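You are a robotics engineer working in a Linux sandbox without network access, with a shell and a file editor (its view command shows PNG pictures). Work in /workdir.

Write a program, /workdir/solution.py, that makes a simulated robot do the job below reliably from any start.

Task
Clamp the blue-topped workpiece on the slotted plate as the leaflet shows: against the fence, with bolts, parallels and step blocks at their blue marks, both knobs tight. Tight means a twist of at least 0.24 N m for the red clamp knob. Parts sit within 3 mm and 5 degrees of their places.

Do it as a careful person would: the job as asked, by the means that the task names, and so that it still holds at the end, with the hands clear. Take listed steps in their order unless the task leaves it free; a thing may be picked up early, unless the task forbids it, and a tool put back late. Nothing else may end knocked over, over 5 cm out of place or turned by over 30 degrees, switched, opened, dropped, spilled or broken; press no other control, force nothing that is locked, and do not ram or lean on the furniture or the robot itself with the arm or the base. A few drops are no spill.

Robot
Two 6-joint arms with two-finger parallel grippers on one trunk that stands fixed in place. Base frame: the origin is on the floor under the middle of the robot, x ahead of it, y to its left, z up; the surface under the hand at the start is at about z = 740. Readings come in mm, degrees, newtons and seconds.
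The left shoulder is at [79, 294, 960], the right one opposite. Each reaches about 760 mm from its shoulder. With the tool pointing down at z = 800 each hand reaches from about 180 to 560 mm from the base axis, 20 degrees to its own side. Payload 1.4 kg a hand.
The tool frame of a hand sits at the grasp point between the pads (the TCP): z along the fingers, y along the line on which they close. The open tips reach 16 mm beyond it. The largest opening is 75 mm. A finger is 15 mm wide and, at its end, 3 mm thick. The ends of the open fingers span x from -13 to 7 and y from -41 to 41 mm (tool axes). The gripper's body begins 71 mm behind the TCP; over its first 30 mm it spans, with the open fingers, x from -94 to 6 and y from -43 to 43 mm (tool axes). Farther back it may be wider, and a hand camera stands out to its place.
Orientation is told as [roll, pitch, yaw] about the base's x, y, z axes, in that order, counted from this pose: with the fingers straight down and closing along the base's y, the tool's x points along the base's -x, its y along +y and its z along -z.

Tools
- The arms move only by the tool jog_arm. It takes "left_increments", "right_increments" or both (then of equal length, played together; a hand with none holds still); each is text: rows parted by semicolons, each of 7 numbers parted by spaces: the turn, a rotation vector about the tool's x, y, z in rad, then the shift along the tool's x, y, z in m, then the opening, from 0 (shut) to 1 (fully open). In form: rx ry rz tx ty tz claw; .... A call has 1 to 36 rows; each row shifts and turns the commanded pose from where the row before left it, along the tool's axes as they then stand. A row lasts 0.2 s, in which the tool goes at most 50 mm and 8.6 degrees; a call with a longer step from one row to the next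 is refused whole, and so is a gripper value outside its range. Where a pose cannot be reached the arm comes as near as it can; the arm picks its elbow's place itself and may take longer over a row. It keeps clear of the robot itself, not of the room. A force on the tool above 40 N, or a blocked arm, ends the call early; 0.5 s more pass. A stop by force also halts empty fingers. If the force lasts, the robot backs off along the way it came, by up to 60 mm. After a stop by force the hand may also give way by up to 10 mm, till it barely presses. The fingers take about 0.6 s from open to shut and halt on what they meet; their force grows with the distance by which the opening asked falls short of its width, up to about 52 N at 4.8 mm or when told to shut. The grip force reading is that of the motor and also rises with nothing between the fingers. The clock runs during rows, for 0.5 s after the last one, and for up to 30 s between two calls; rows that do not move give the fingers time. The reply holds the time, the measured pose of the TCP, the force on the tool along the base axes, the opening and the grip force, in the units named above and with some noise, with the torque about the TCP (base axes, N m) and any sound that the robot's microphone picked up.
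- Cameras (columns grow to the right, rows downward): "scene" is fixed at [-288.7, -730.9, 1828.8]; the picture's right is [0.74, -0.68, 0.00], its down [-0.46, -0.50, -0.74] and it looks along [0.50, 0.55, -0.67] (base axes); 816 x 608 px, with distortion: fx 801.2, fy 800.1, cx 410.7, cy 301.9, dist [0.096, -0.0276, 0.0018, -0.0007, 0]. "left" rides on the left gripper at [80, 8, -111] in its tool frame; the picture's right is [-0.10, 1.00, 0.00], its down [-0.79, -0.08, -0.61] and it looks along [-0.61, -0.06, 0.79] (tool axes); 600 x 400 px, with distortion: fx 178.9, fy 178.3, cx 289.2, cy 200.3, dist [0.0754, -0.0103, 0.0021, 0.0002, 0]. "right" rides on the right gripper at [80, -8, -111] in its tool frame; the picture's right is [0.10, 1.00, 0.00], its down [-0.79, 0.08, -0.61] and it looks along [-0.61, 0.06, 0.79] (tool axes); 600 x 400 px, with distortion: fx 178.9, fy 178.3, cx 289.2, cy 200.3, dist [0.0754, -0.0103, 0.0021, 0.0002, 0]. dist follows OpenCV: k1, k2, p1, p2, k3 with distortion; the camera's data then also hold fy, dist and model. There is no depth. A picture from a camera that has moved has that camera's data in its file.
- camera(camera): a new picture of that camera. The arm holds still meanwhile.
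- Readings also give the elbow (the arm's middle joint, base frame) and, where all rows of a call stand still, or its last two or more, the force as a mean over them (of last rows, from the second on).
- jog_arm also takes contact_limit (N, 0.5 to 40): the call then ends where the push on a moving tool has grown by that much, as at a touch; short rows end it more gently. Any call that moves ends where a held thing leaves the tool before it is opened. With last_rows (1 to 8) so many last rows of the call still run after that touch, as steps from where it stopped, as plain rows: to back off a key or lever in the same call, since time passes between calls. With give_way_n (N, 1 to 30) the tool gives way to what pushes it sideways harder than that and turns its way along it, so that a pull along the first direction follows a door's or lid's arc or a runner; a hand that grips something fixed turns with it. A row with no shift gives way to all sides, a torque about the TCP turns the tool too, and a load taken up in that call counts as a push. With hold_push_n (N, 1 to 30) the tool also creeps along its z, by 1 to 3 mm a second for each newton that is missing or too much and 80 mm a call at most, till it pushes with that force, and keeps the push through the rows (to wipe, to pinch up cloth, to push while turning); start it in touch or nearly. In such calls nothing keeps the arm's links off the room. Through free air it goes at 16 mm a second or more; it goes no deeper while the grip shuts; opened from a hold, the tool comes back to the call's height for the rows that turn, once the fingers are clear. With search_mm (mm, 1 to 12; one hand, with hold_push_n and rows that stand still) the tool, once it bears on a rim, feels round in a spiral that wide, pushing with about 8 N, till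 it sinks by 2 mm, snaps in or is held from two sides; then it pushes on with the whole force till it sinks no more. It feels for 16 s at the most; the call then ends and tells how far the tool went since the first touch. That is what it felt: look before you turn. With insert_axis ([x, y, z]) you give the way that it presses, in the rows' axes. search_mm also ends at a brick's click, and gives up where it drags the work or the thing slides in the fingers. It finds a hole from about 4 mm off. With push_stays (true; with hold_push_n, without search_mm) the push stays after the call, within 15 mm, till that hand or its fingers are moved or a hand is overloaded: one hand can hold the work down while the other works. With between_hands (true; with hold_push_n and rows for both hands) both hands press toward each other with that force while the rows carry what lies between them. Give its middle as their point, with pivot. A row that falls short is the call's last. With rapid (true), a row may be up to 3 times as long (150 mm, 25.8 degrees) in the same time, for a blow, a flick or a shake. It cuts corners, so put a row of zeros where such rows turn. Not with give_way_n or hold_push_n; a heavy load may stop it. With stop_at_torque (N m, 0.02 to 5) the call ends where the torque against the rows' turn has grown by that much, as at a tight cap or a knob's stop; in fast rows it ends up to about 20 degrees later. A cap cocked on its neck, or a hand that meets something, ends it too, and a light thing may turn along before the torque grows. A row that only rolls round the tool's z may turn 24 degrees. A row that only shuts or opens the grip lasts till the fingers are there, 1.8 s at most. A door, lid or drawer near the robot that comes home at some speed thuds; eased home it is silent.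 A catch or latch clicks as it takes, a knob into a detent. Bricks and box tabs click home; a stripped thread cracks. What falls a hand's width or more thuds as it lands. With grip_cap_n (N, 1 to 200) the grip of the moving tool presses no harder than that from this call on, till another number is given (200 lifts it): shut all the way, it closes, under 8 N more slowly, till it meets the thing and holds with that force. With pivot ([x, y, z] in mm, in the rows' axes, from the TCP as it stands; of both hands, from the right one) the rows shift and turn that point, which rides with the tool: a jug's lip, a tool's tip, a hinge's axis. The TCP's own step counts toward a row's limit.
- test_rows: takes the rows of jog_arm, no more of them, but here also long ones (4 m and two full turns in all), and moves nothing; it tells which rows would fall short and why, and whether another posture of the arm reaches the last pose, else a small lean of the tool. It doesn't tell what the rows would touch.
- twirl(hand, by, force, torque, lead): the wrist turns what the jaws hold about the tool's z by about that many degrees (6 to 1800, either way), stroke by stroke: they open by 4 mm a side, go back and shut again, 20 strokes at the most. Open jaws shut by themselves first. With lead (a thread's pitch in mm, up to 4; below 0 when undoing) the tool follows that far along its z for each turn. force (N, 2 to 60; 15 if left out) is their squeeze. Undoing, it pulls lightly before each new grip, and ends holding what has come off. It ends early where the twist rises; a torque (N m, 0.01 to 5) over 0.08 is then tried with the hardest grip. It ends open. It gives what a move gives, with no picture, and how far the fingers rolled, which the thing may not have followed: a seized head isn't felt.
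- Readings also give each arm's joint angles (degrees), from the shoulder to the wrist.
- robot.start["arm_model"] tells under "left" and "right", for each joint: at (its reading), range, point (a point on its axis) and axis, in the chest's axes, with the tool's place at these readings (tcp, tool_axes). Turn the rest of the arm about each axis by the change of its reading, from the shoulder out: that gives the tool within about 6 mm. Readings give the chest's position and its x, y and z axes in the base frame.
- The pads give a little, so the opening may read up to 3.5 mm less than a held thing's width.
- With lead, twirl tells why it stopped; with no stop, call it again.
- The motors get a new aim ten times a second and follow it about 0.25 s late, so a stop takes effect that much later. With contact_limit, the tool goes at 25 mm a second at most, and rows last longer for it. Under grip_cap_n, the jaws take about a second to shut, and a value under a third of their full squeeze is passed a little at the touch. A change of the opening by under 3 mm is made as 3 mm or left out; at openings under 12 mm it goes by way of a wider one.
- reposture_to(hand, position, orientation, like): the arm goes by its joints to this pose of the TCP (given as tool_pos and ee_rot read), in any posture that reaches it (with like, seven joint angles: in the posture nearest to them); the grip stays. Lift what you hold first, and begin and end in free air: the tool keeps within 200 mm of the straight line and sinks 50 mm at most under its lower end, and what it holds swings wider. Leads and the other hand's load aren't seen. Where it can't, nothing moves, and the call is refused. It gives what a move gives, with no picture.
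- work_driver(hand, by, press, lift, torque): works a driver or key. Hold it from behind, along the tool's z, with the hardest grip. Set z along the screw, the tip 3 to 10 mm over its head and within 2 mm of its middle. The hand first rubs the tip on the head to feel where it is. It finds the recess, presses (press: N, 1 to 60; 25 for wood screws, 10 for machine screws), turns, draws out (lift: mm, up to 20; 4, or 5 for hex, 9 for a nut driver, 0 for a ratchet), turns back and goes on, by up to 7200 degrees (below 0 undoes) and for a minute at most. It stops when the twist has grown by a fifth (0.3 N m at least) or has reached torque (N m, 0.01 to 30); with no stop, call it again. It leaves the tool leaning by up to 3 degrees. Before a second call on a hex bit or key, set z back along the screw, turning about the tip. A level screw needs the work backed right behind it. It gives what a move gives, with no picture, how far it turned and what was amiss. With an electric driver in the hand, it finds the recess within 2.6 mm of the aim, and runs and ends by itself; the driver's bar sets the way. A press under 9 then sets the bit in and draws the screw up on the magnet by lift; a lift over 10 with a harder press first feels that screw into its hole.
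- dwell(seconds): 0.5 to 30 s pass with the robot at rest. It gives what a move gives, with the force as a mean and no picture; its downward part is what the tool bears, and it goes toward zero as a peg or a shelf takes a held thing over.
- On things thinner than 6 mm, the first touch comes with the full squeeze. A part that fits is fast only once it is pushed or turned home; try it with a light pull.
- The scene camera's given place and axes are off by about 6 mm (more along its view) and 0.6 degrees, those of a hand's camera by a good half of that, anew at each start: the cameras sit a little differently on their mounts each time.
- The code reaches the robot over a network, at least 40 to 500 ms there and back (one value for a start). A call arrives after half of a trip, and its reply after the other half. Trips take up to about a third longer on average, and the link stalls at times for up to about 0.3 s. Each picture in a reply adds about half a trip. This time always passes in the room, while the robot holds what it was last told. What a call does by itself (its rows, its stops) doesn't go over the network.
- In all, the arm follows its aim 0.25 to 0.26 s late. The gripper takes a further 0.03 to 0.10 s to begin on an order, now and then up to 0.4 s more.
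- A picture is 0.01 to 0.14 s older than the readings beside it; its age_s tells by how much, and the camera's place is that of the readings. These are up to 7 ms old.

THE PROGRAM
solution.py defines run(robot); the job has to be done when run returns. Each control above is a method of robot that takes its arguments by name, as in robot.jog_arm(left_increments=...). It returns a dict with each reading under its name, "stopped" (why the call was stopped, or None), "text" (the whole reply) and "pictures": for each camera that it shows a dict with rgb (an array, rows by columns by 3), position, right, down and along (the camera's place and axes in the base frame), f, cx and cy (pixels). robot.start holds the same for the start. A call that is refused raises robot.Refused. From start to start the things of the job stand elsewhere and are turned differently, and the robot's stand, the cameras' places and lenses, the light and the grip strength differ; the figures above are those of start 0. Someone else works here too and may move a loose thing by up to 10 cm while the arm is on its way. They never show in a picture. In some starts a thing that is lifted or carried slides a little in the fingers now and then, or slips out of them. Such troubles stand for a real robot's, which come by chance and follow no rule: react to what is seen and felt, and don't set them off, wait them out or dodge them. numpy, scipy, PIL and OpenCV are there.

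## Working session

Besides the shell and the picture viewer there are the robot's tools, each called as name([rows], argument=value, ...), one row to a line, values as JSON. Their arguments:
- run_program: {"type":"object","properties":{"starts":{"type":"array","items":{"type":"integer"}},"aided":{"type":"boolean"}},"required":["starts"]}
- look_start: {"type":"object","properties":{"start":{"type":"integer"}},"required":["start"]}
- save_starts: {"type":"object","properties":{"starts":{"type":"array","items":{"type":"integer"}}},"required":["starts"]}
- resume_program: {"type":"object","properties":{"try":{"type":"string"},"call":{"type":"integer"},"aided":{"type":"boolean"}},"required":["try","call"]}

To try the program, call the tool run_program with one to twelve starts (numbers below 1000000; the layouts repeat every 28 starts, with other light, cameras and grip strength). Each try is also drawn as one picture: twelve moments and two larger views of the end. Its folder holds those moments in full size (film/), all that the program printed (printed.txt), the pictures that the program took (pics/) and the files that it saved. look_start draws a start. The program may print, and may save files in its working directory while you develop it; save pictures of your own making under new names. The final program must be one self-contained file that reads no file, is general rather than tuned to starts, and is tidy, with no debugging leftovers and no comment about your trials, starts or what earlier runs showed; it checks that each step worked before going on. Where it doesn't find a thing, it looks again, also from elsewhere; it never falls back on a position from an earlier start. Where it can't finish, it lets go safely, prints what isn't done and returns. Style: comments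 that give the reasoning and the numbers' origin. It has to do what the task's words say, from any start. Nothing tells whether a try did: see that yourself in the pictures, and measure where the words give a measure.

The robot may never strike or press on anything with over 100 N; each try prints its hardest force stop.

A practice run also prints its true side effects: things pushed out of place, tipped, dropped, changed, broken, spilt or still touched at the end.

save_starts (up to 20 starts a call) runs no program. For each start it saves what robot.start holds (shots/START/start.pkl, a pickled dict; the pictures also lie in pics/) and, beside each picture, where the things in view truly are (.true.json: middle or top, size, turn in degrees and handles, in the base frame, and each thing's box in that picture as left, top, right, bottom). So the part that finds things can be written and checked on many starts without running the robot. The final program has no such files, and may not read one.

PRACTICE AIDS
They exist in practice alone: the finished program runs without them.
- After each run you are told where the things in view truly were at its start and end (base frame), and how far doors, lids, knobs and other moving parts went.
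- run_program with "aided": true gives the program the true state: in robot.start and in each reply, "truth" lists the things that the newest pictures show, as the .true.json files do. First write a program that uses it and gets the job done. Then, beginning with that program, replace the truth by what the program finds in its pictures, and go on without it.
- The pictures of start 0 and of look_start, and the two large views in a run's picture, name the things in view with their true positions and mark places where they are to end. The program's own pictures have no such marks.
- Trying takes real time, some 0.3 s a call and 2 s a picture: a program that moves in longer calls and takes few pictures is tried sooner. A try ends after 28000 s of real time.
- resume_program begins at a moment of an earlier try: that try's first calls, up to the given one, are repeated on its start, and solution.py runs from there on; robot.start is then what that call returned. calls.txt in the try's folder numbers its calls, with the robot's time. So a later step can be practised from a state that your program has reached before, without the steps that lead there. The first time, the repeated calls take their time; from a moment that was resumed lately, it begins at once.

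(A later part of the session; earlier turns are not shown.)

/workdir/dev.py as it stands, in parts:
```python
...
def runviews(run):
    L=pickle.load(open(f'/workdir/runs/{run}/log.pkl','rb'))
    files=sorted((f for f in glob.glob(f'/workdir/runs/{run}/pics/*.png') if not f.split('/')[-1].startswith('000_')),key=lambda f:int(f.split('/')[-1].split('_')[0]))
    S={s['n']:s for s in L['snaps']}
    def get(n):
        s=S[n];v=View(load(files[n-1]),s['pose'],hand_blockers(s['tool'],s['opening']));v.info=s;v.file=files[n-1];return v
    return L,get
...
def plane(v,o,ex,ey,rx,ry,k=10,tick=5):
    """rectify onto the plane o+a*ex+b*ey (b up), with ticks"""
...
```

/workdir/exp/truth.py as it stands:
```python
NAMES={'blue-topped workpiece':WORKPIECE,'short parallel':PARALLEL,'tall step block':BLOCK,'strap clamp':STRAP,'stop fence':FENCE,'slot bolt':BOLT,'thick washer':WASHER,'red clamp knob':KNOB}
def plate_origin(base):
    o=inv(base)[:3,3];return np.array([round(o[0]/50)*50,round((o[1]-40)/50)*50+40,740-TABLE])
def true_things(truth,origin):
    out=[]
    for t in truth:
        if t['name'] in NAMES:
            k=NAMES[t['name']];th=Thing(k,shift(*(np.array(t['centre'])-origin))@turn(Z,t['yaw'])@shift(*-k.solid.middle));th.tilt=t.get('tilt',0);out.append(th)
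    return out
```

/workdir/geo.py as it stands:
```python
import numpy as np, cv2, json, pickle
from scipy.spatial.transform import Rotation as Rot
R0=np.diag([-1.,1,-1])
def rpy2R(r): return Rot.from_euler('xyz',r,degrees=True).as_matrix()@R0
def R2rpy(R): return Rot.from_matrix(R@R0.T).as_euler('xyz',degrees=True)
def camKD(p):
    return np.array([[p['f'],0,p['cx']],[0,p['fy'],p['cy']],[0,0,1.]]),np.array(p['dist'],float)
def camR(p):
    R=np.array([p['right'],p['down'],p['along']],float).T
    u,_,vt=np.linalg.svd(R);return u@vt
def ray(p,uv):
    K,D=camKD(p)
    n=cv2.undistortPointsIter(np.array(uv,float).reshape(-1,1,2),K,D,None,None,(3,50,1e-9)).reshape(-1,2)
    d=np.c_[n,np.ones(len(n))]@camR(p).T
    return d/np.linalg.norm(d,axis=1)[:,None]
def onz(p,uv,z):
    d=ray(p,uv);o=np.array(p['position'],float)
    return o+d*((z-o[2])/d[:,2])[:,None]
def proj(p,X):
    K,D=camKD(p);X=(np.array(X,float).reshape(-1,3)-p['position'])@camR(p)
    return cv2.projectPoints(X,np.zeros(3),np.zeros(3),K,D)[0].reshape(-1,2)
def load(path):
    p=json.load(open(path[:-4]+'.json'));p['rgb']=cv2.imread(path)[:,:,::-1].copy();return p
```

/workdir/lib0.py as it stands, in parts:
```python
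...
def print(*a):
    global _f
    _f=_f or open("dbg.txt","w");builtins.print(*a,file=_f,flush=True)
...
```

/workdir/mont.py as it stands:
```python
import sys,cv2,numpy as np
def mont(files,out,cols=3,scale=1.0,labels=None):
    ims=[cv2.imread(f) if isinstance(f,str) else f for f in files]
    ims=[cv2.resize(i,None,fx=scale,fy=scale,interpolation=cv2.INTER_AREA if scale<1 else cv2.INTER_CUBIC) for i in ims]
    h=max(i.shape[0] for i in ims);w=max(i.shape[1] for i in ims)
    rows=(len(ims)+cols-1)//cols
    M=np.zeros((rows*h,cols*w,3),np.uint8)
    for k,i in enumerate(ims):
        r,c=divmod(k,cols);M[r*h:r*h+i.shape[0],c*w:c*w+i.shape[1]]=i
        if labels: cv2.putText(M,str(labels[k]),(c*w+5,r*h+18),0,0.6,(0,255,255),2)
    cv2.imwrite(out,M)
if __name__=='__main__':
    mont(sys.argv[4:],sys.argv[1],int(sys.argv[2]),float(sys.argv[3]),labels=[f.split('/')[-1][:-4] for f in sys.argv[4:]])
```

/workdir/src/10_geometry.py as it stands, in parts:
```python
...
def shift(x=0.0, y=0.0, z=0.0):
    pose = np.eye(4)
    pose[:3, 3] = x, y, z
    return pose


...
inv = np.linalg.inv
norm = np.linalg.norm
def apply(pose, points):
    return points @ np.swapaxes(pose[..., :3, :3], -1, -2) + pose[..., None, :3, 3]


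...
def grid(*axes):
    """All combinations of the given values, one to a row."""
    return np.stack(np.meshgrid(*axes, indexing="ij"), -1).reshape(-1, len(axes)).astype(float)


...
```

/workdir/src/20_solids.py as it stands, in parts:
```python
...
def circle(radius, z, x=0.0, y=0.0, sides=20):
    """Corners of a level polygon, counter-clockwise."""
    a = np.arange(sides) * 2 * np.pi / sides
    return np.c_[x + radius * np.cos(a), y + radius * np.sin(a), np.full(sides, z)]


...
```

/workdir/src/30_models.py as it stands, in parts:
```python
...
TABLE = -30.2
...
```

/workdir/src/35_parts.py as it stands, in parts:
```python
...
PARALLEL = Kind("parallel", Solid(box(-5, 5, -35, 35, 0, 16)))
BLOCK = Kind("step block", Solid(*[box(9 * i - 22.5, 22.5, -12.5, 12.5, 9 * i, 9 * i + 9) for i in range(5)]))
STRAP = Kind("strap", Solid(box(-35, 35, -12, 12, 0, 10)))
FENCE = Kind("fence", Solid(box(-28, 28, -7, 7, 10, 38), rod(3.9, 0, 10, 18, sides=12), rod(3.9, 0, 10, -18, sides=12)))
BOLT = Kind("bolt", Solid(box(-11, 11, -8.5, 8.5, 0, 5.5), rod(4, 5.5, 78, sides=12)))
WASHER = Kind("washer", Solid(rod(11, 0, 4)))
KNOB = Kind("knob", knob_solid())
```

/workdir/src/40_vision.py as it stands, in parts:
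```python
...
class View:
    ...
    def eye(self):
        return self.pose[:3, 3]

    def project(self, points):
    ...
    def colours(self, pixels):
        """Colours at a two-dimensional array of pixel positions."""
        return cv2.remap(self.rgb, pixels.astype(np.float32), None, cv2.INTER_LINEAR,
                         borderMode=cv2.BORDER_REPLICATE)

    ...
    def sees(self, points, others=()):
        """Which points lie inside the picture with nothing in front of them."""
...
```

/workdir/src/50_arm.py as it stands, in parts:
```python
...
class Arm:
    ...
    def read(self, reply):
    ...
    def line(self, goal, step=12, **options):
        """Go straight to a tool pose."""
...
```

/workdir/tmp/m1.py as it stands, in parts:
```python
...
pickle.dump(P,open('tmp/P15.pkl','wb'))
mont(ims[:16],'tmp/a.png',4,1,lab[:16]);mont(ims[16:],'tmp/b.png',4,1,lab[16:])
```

View /workdir/tmp/a.png

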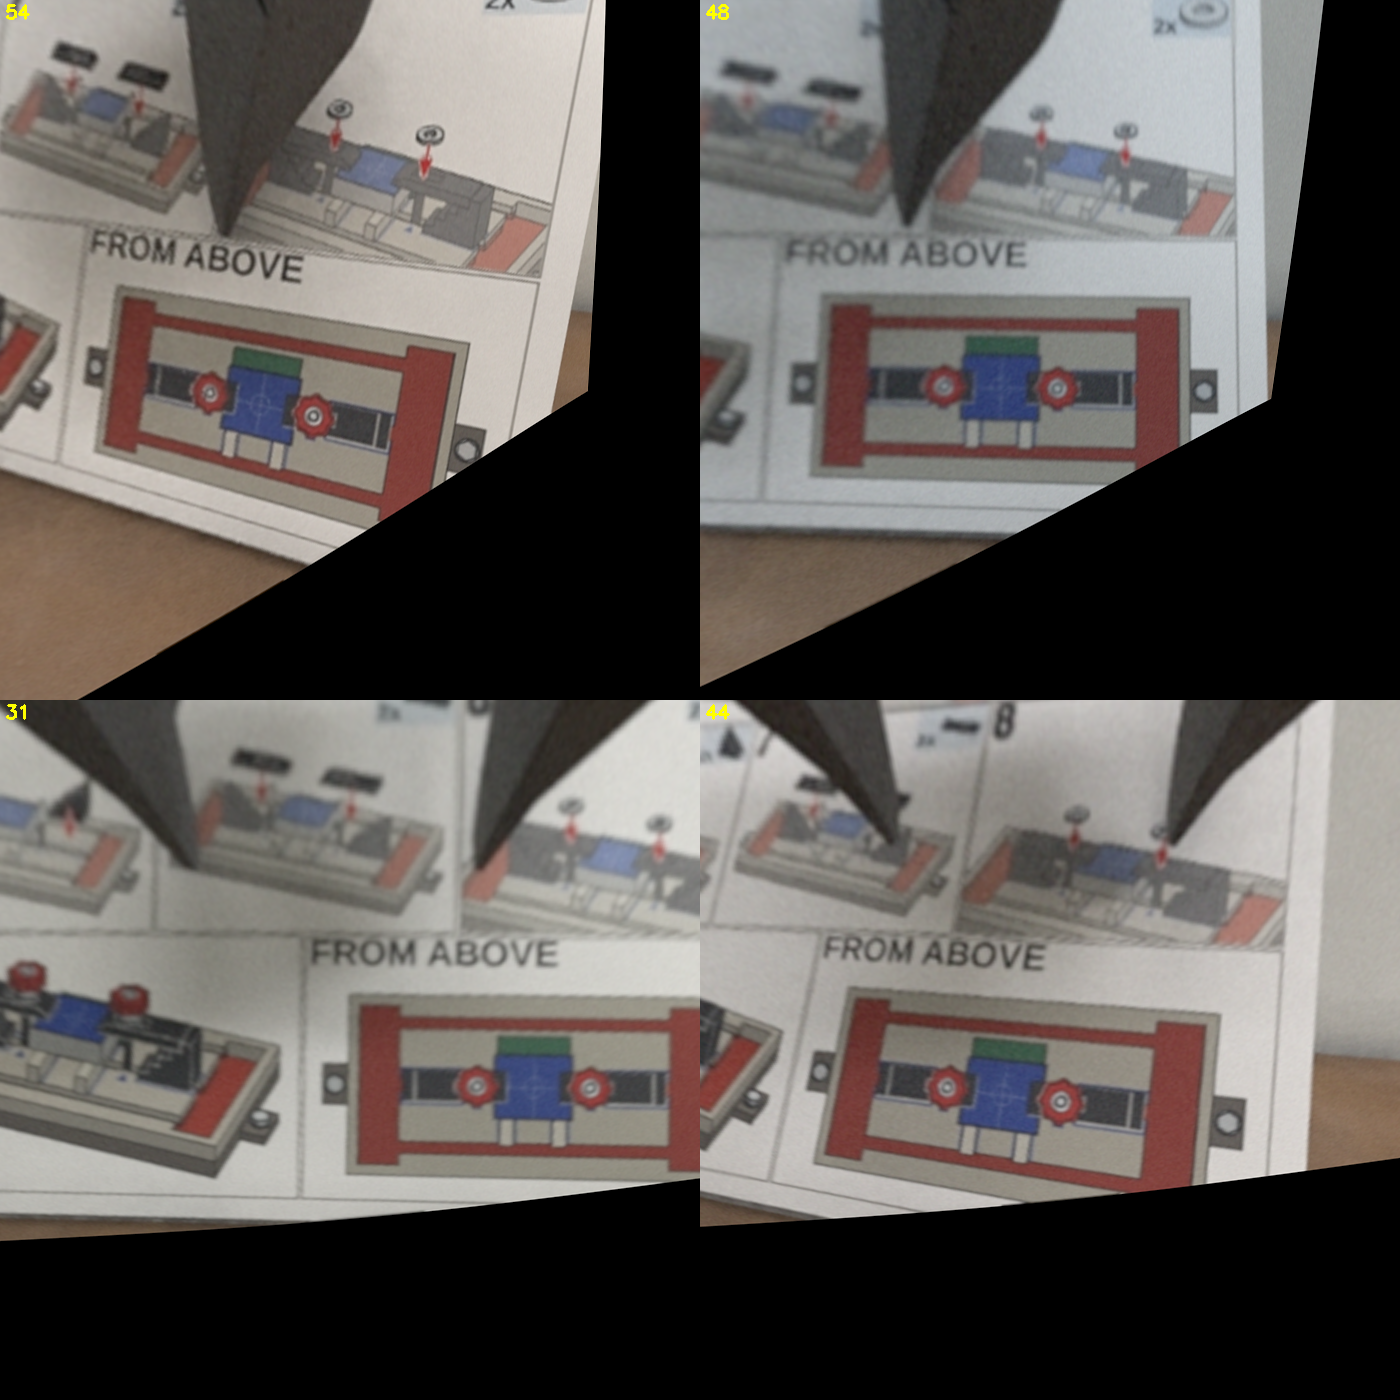

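```bash
cd /workdir && python - <<'E'
from dev import *
im=cv2.imread('tmp/a.png');k=5
def px(x,y): return ((160-y)*k,(80-x)*k)
T=np.full((160*k,320*k),220,np.uint8)
def rect(x0,x1,y0,y1,c): cv2.rectangle(T,tuple(map(int,px(x0,y0))),tuple(map(int,px(x1,y1))),c,-1)
rect(-70,70,-142,142,150)
for s in(1,-1): rect(-62,62,s*102,s*134,60);rect(s*43.2,s*52.8,-102,102,60)
rect(-14,14,-102,102,60);rect(-25,39,-30,30,70)
T=cv2.GaussianBlur(T,(0,0),4).astype('f4');acc=[]
for pts in ([(119,286),(470,343),(96,452),(390,449)],[(850,988),(1220,1014),(815,1163),(1143,1128)],[(823,295),(1190,299),(811,476),(1135,409)]):
    H=cv2.getPerspectiveTransform(np.float32([px(70,142),px(70,-142),px(-70,142),px(-13,-102)]),np.float32(pts))
    W=cv2.warpPerspective(im,H,T.shape[::-1],flags=cv2.INTER_CUBIC|cv2.WARP_INVERSE_MAP)
    m=(cv2.erode((W.sum(2)>20).astype('u1'),np.ones((31,31))));H2=np.eye(3,dtype='f4')
    cc,H2=cv2.findTransformECC(T,W[:,:,1].astype('f4'),H2,cv2.MOTION_HOMOGRAPHY,(3,200,1e-6),m,5);print(cc)
    acc.append(cv2.warpPerspective(im,H@H2,T.shape[::-1],flags=cv2.INTER_CUBIC|cv2.WARP_INVERSE_MAP).astype('f4'))
A=np.mean(acc[:2],0);A=(255*(A/A.max()).clip(0,1)**.8).astype('u1')
for y in range(-150,151,5): cv2.line(A,px(-16,y),px(-19 if y%10 else -22,y),(0,255,255),1)
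for y in range(-150,151,10): cv2.putText(A,str(y),px(-26,y+2),0,.4,(0,255,255))
cv2.imwrite('tmp/b.png',A[100:700])
p=np.mean(acc,0)[px(11,0)[1]:px(8,0)[1]].mean(0)
for y in range(14,34): print(y,p[px(0,y)[0]].round(),p[px(0,-y)[0]].round())
p=np.mean(acc,0)[px(9,0)[1]:px(-9,0)[1]].mean((0,2))
print([(y,int(p[px(0,y)[0]]),int(p[px(0,-y)[0]])) for y in range(82,104)])
E
```

```text
0.9097023728514736
0.8970926060429996
0.9136194181566419
14 [114.  66.  53.] [118.  68.  56.]
15 [112.  65.  53.] [118.  68.  57.]
16 [111.  66.  54.] [116.  68.  57.]
17 [111.  67.  56.] [112.  67.  57.]
18 [111.  72.  62.] [105.  65.  56.]
19 [112.  79.  71.] [94. 61. 53.]
20 [109.  82.  75.] [81. 56. 50.]
21 [98. 77. 71.] [74. 55. 51.]
22 [84. 67. 63.] [71. 58. 56.]
23 [73. 59. 56.] [69. 60. 58.]
24 [68. 57. 54.] [67. 59. 59.]
25 [66. 56. 53.] [66. 59. 59.]
26 [63. 55. 53.] [64. 58. 59.]
27 [62. 54. 55.] [62. 57. 61.]
28 [62. 55. 60.] [65. 62. 72.]
29 [61. 55. 67.] [74. 73. 90.]
30 [61. 57. 76.] [ 82.  82. 107.]
31 [61. 58. 85.] [ 79.  80. 114.]
32 [60. 58. 92.] [ 68.  69. 113.]
33 [57. 56. 98.] [ 59.  60. 113.]
[(82, 55, 62), (83, 54, 62), (84, 54, 62), (85, 54, 61), (86, 56, 60), (87, 62, 60), (88, 72, 72), (89, 83, 98), (90, 90, 118), (91, 89, 108), (92, 82, 81), (93, 71, 64), (94, 61, 62), (95, 56, 63), (96, 54, 61), (97, 54, 62), (98, 55, 72), (99, 57, 94), (100, 61, 106), (101, 65, 94), (102, 69, 80), (103, 71, 78)]
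```

View /workdir/tmp/b.png

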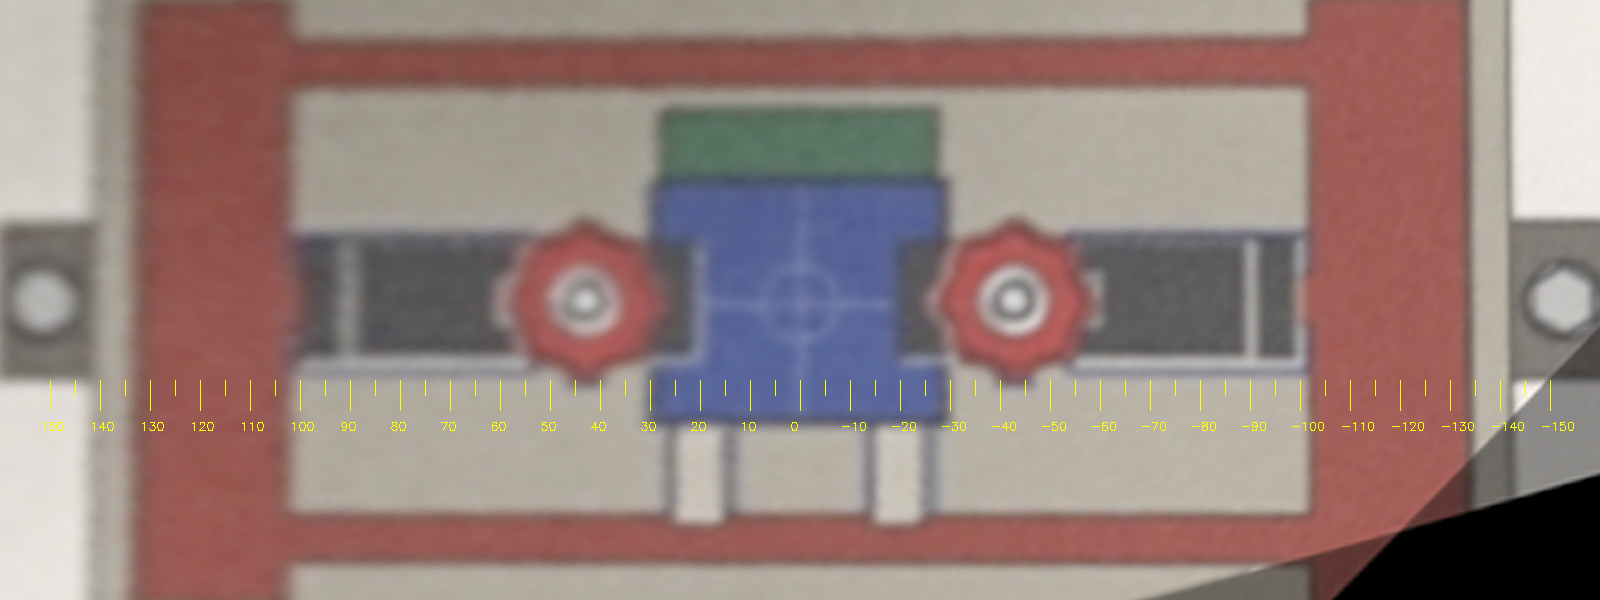

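```bash
cd /workdir && python - <<'E'
from dev import *
L,get=runviews('015_start2')
x,y,z=np.eye(3);S=[s for s in L['snaps'] if s['locked']]
best=sorted(S,key=lambda s:norm(s['pose'][:3,3]-[0,0,60]))[:12]
ims=[]
for s in best:
    v=get(s['n'])
    if v.sees(np.array([[25,20,0],[25,-20,0],[-45,20,0],[-45,-20,0.]])).all(): ims.append(plane(v,(0,0,0),-y,x,(-60,60),(-60,50),6,5))
print(len(ims));mont(ims[:2],'tmp/a.png',2,1)
E
```

```text
6
```

View /workdir/tmp/a.png

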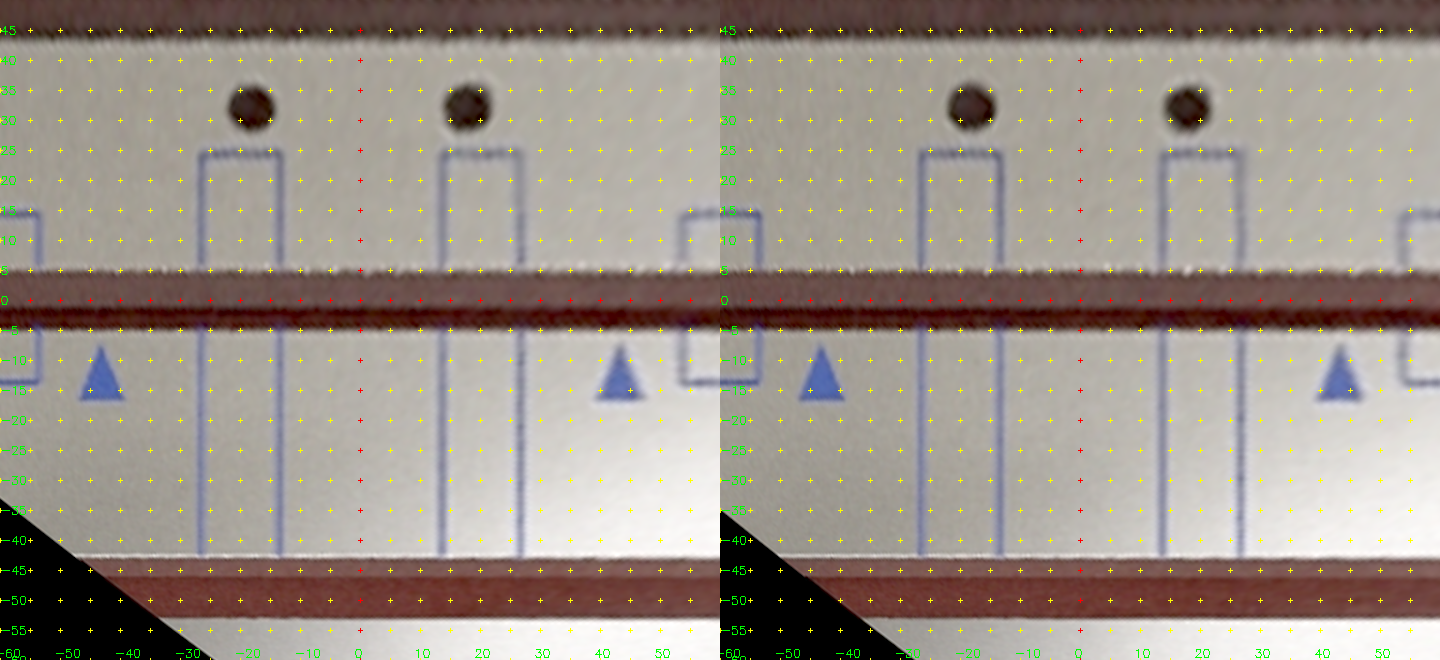

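```bash
cd /workdir
cat > ds.py <<'E'
from dev import *
import dev
exec(open('/workdir/exp/truth.py').read())
RUNS=[31,37,40,44,46,48,51,53,54]
def dataset(r):
    L,get=runviews(f'016_start{r}')
    o=np.mean([inv(s['base'])[:3,3] for s in (L['snaps'][10],L['snaps'][-1])],0)
    o=plate_origin(inv(shift(*o)))
    V={}
    for n,k,p in L['tags']: v=get(n);v.n=n;v.point=p;V.setdefault(k,[]).append(v)
    return V,true_things(L['truth'],o),L,o
E
python - <<'E'
from ds import *
S={}
for r in RUNS:
    V,T,L,o=dataset(r)
    for v in V['survey']:
        g=grid(np.arange(-170,200,12),np.arange(-400,310,12),[TABLE]);g=g[(abs(g[:,1])>150)&(norm(g-v.eye,axis=1)<400)];g=g[v.sees(g)]
        c=np.log(v.colours(v.project(g)[None])[0]+4);f=np.c_[c[:,0]-c[:,1],c[:,2]-c[:,1],c[:,1]];m=np.median(f,0)
        S.setdefault('med',[]).append(m[None]);S.setdefault('table',[]).append(f-m)
        for t in T:
            if t.tilt: continue
            if t.kind is WASHER: P=circle(8,4)
            elif t.kind is KNOB: P=circle(11,19)
            elif t.kind is BOLT: P=grid([0],[0],[55,60,65,70])
            elif t.kind is FENCE: P=grid([-20,0,20],[0],[20,30])
            elif t.kind is STRAP: P=grid([12,20,28],[-6,0,6],[10])
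            elif t.kind is PARALLEL: P=grid([0],[-25,-10,10,25],[16])
            elif t.kind is BLOCK: P=grid([0,15],[-5,5],[8,15])
            else: P=grid([-15,15],[-15,15],[20])
            P=apply(t.pose,P)
            if v.sees(P).all() and norm(P[0]-v.eye)<380:
                c=np.log(v.colours(v.project(P)[None])[0]+4);S.setdefault(t.kind.name,[]).append(np.median(np.c_[c[:,0]-c[:,1],c[:,2]-c[:,1],c[:,1]]-m,0)[None])
        b=[t for t in T if t.kind is WASHER]
        if len(b)==2:
            P=((b[0].pose[:3,3]+b[1].pose[:3,3])/2)[None]*[1,1,0]+[0,0,TABLE+8]
            if v.sees(P).all(): c=np.log(v.colours(v.project(P)[None])[0]+4);S.setdefault('board',[]).append(np.c_[c[:,0]-c[:,1],c[:,2]-c[:,1],c[:,1]]-m)
for k,a in S.items():
    a=np.vstack(a);print(k,len(a),*[np.percentile(a[:,i],[3,25,50,75,97]) for i in range(3)])
E
```

```text
med 90 [0.13 0.19 0.23 0.27 0.38] [-0.34 -0.27 -0.25 -0.22 -0.17] [4.12 4.35 4.53 4.72 4.91]
table 31549 [-0.28 -0.04  0.    0.04  0.1 ] [-0.08 -0.02  0.    0.03  0.24] [-0.84 -0.17  0.    0.16  0.47]
parallel 42 [-0.28 -0.22 -0.22 -0.21 -0.07] [0.07 0.11 0.14 0.17 0.22] [-0.02  0.31  0.49  0.69  1.12]
workpiece 20 [-0.87 -0.78 -0.58 -0.52 -0.34] [0.61 0.93 0.97 1.11 1.17] [-0.3  -0.24 -0.15 -0.02  0.44]
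step block 43 [-0.26 -0.22 -0.18 -0.12 -0.03] [0.08 0.19 0.22 0.26 0.33] [-1.49 -1.25 -1.15 -0.97 -0.66]
strap 52 [-0.27 -0.25 -0.24 -0.24 -0.22] [0.21 0.23 0.25 0.26 0.29] [-0.78 -0.59 -0.53 -0.44 -0.18]
washer 70 [-0.25 -0.21 -0.19 -0.16 -0.13] [0.17 0.22 0.24 0.25 0.29] [0.18 0.42 0.61 0.79 1.11]
knob 40 [0.47 0.65 0.73 0.82 0.94] [0.14 0.17 0.19 0.22 0.25] [-0.66 -0.53 -0.43 -0.3  -0.07]
board 44 [-0.21 -0.09 -0.06 -0.03 -0.01] [-0.02 -0.01  0.    0.01  0.19] [0.05 0.25 0.32 0.36 0.98]
bolt 47 [-0.26 -0.21 -0.18 -0.17 -0.15] [0.18 0.21 0.24 0.26 0.31] [-0.26 -0.02  0.32  0.7   0.95]
fence 11 [-0.65 -0.59 -0.57 -0.55 -0.49] [-0.09  0.02  0.04  0.05  0.07] [-0.64 -0.04  0.06  0.13  0.17]
```

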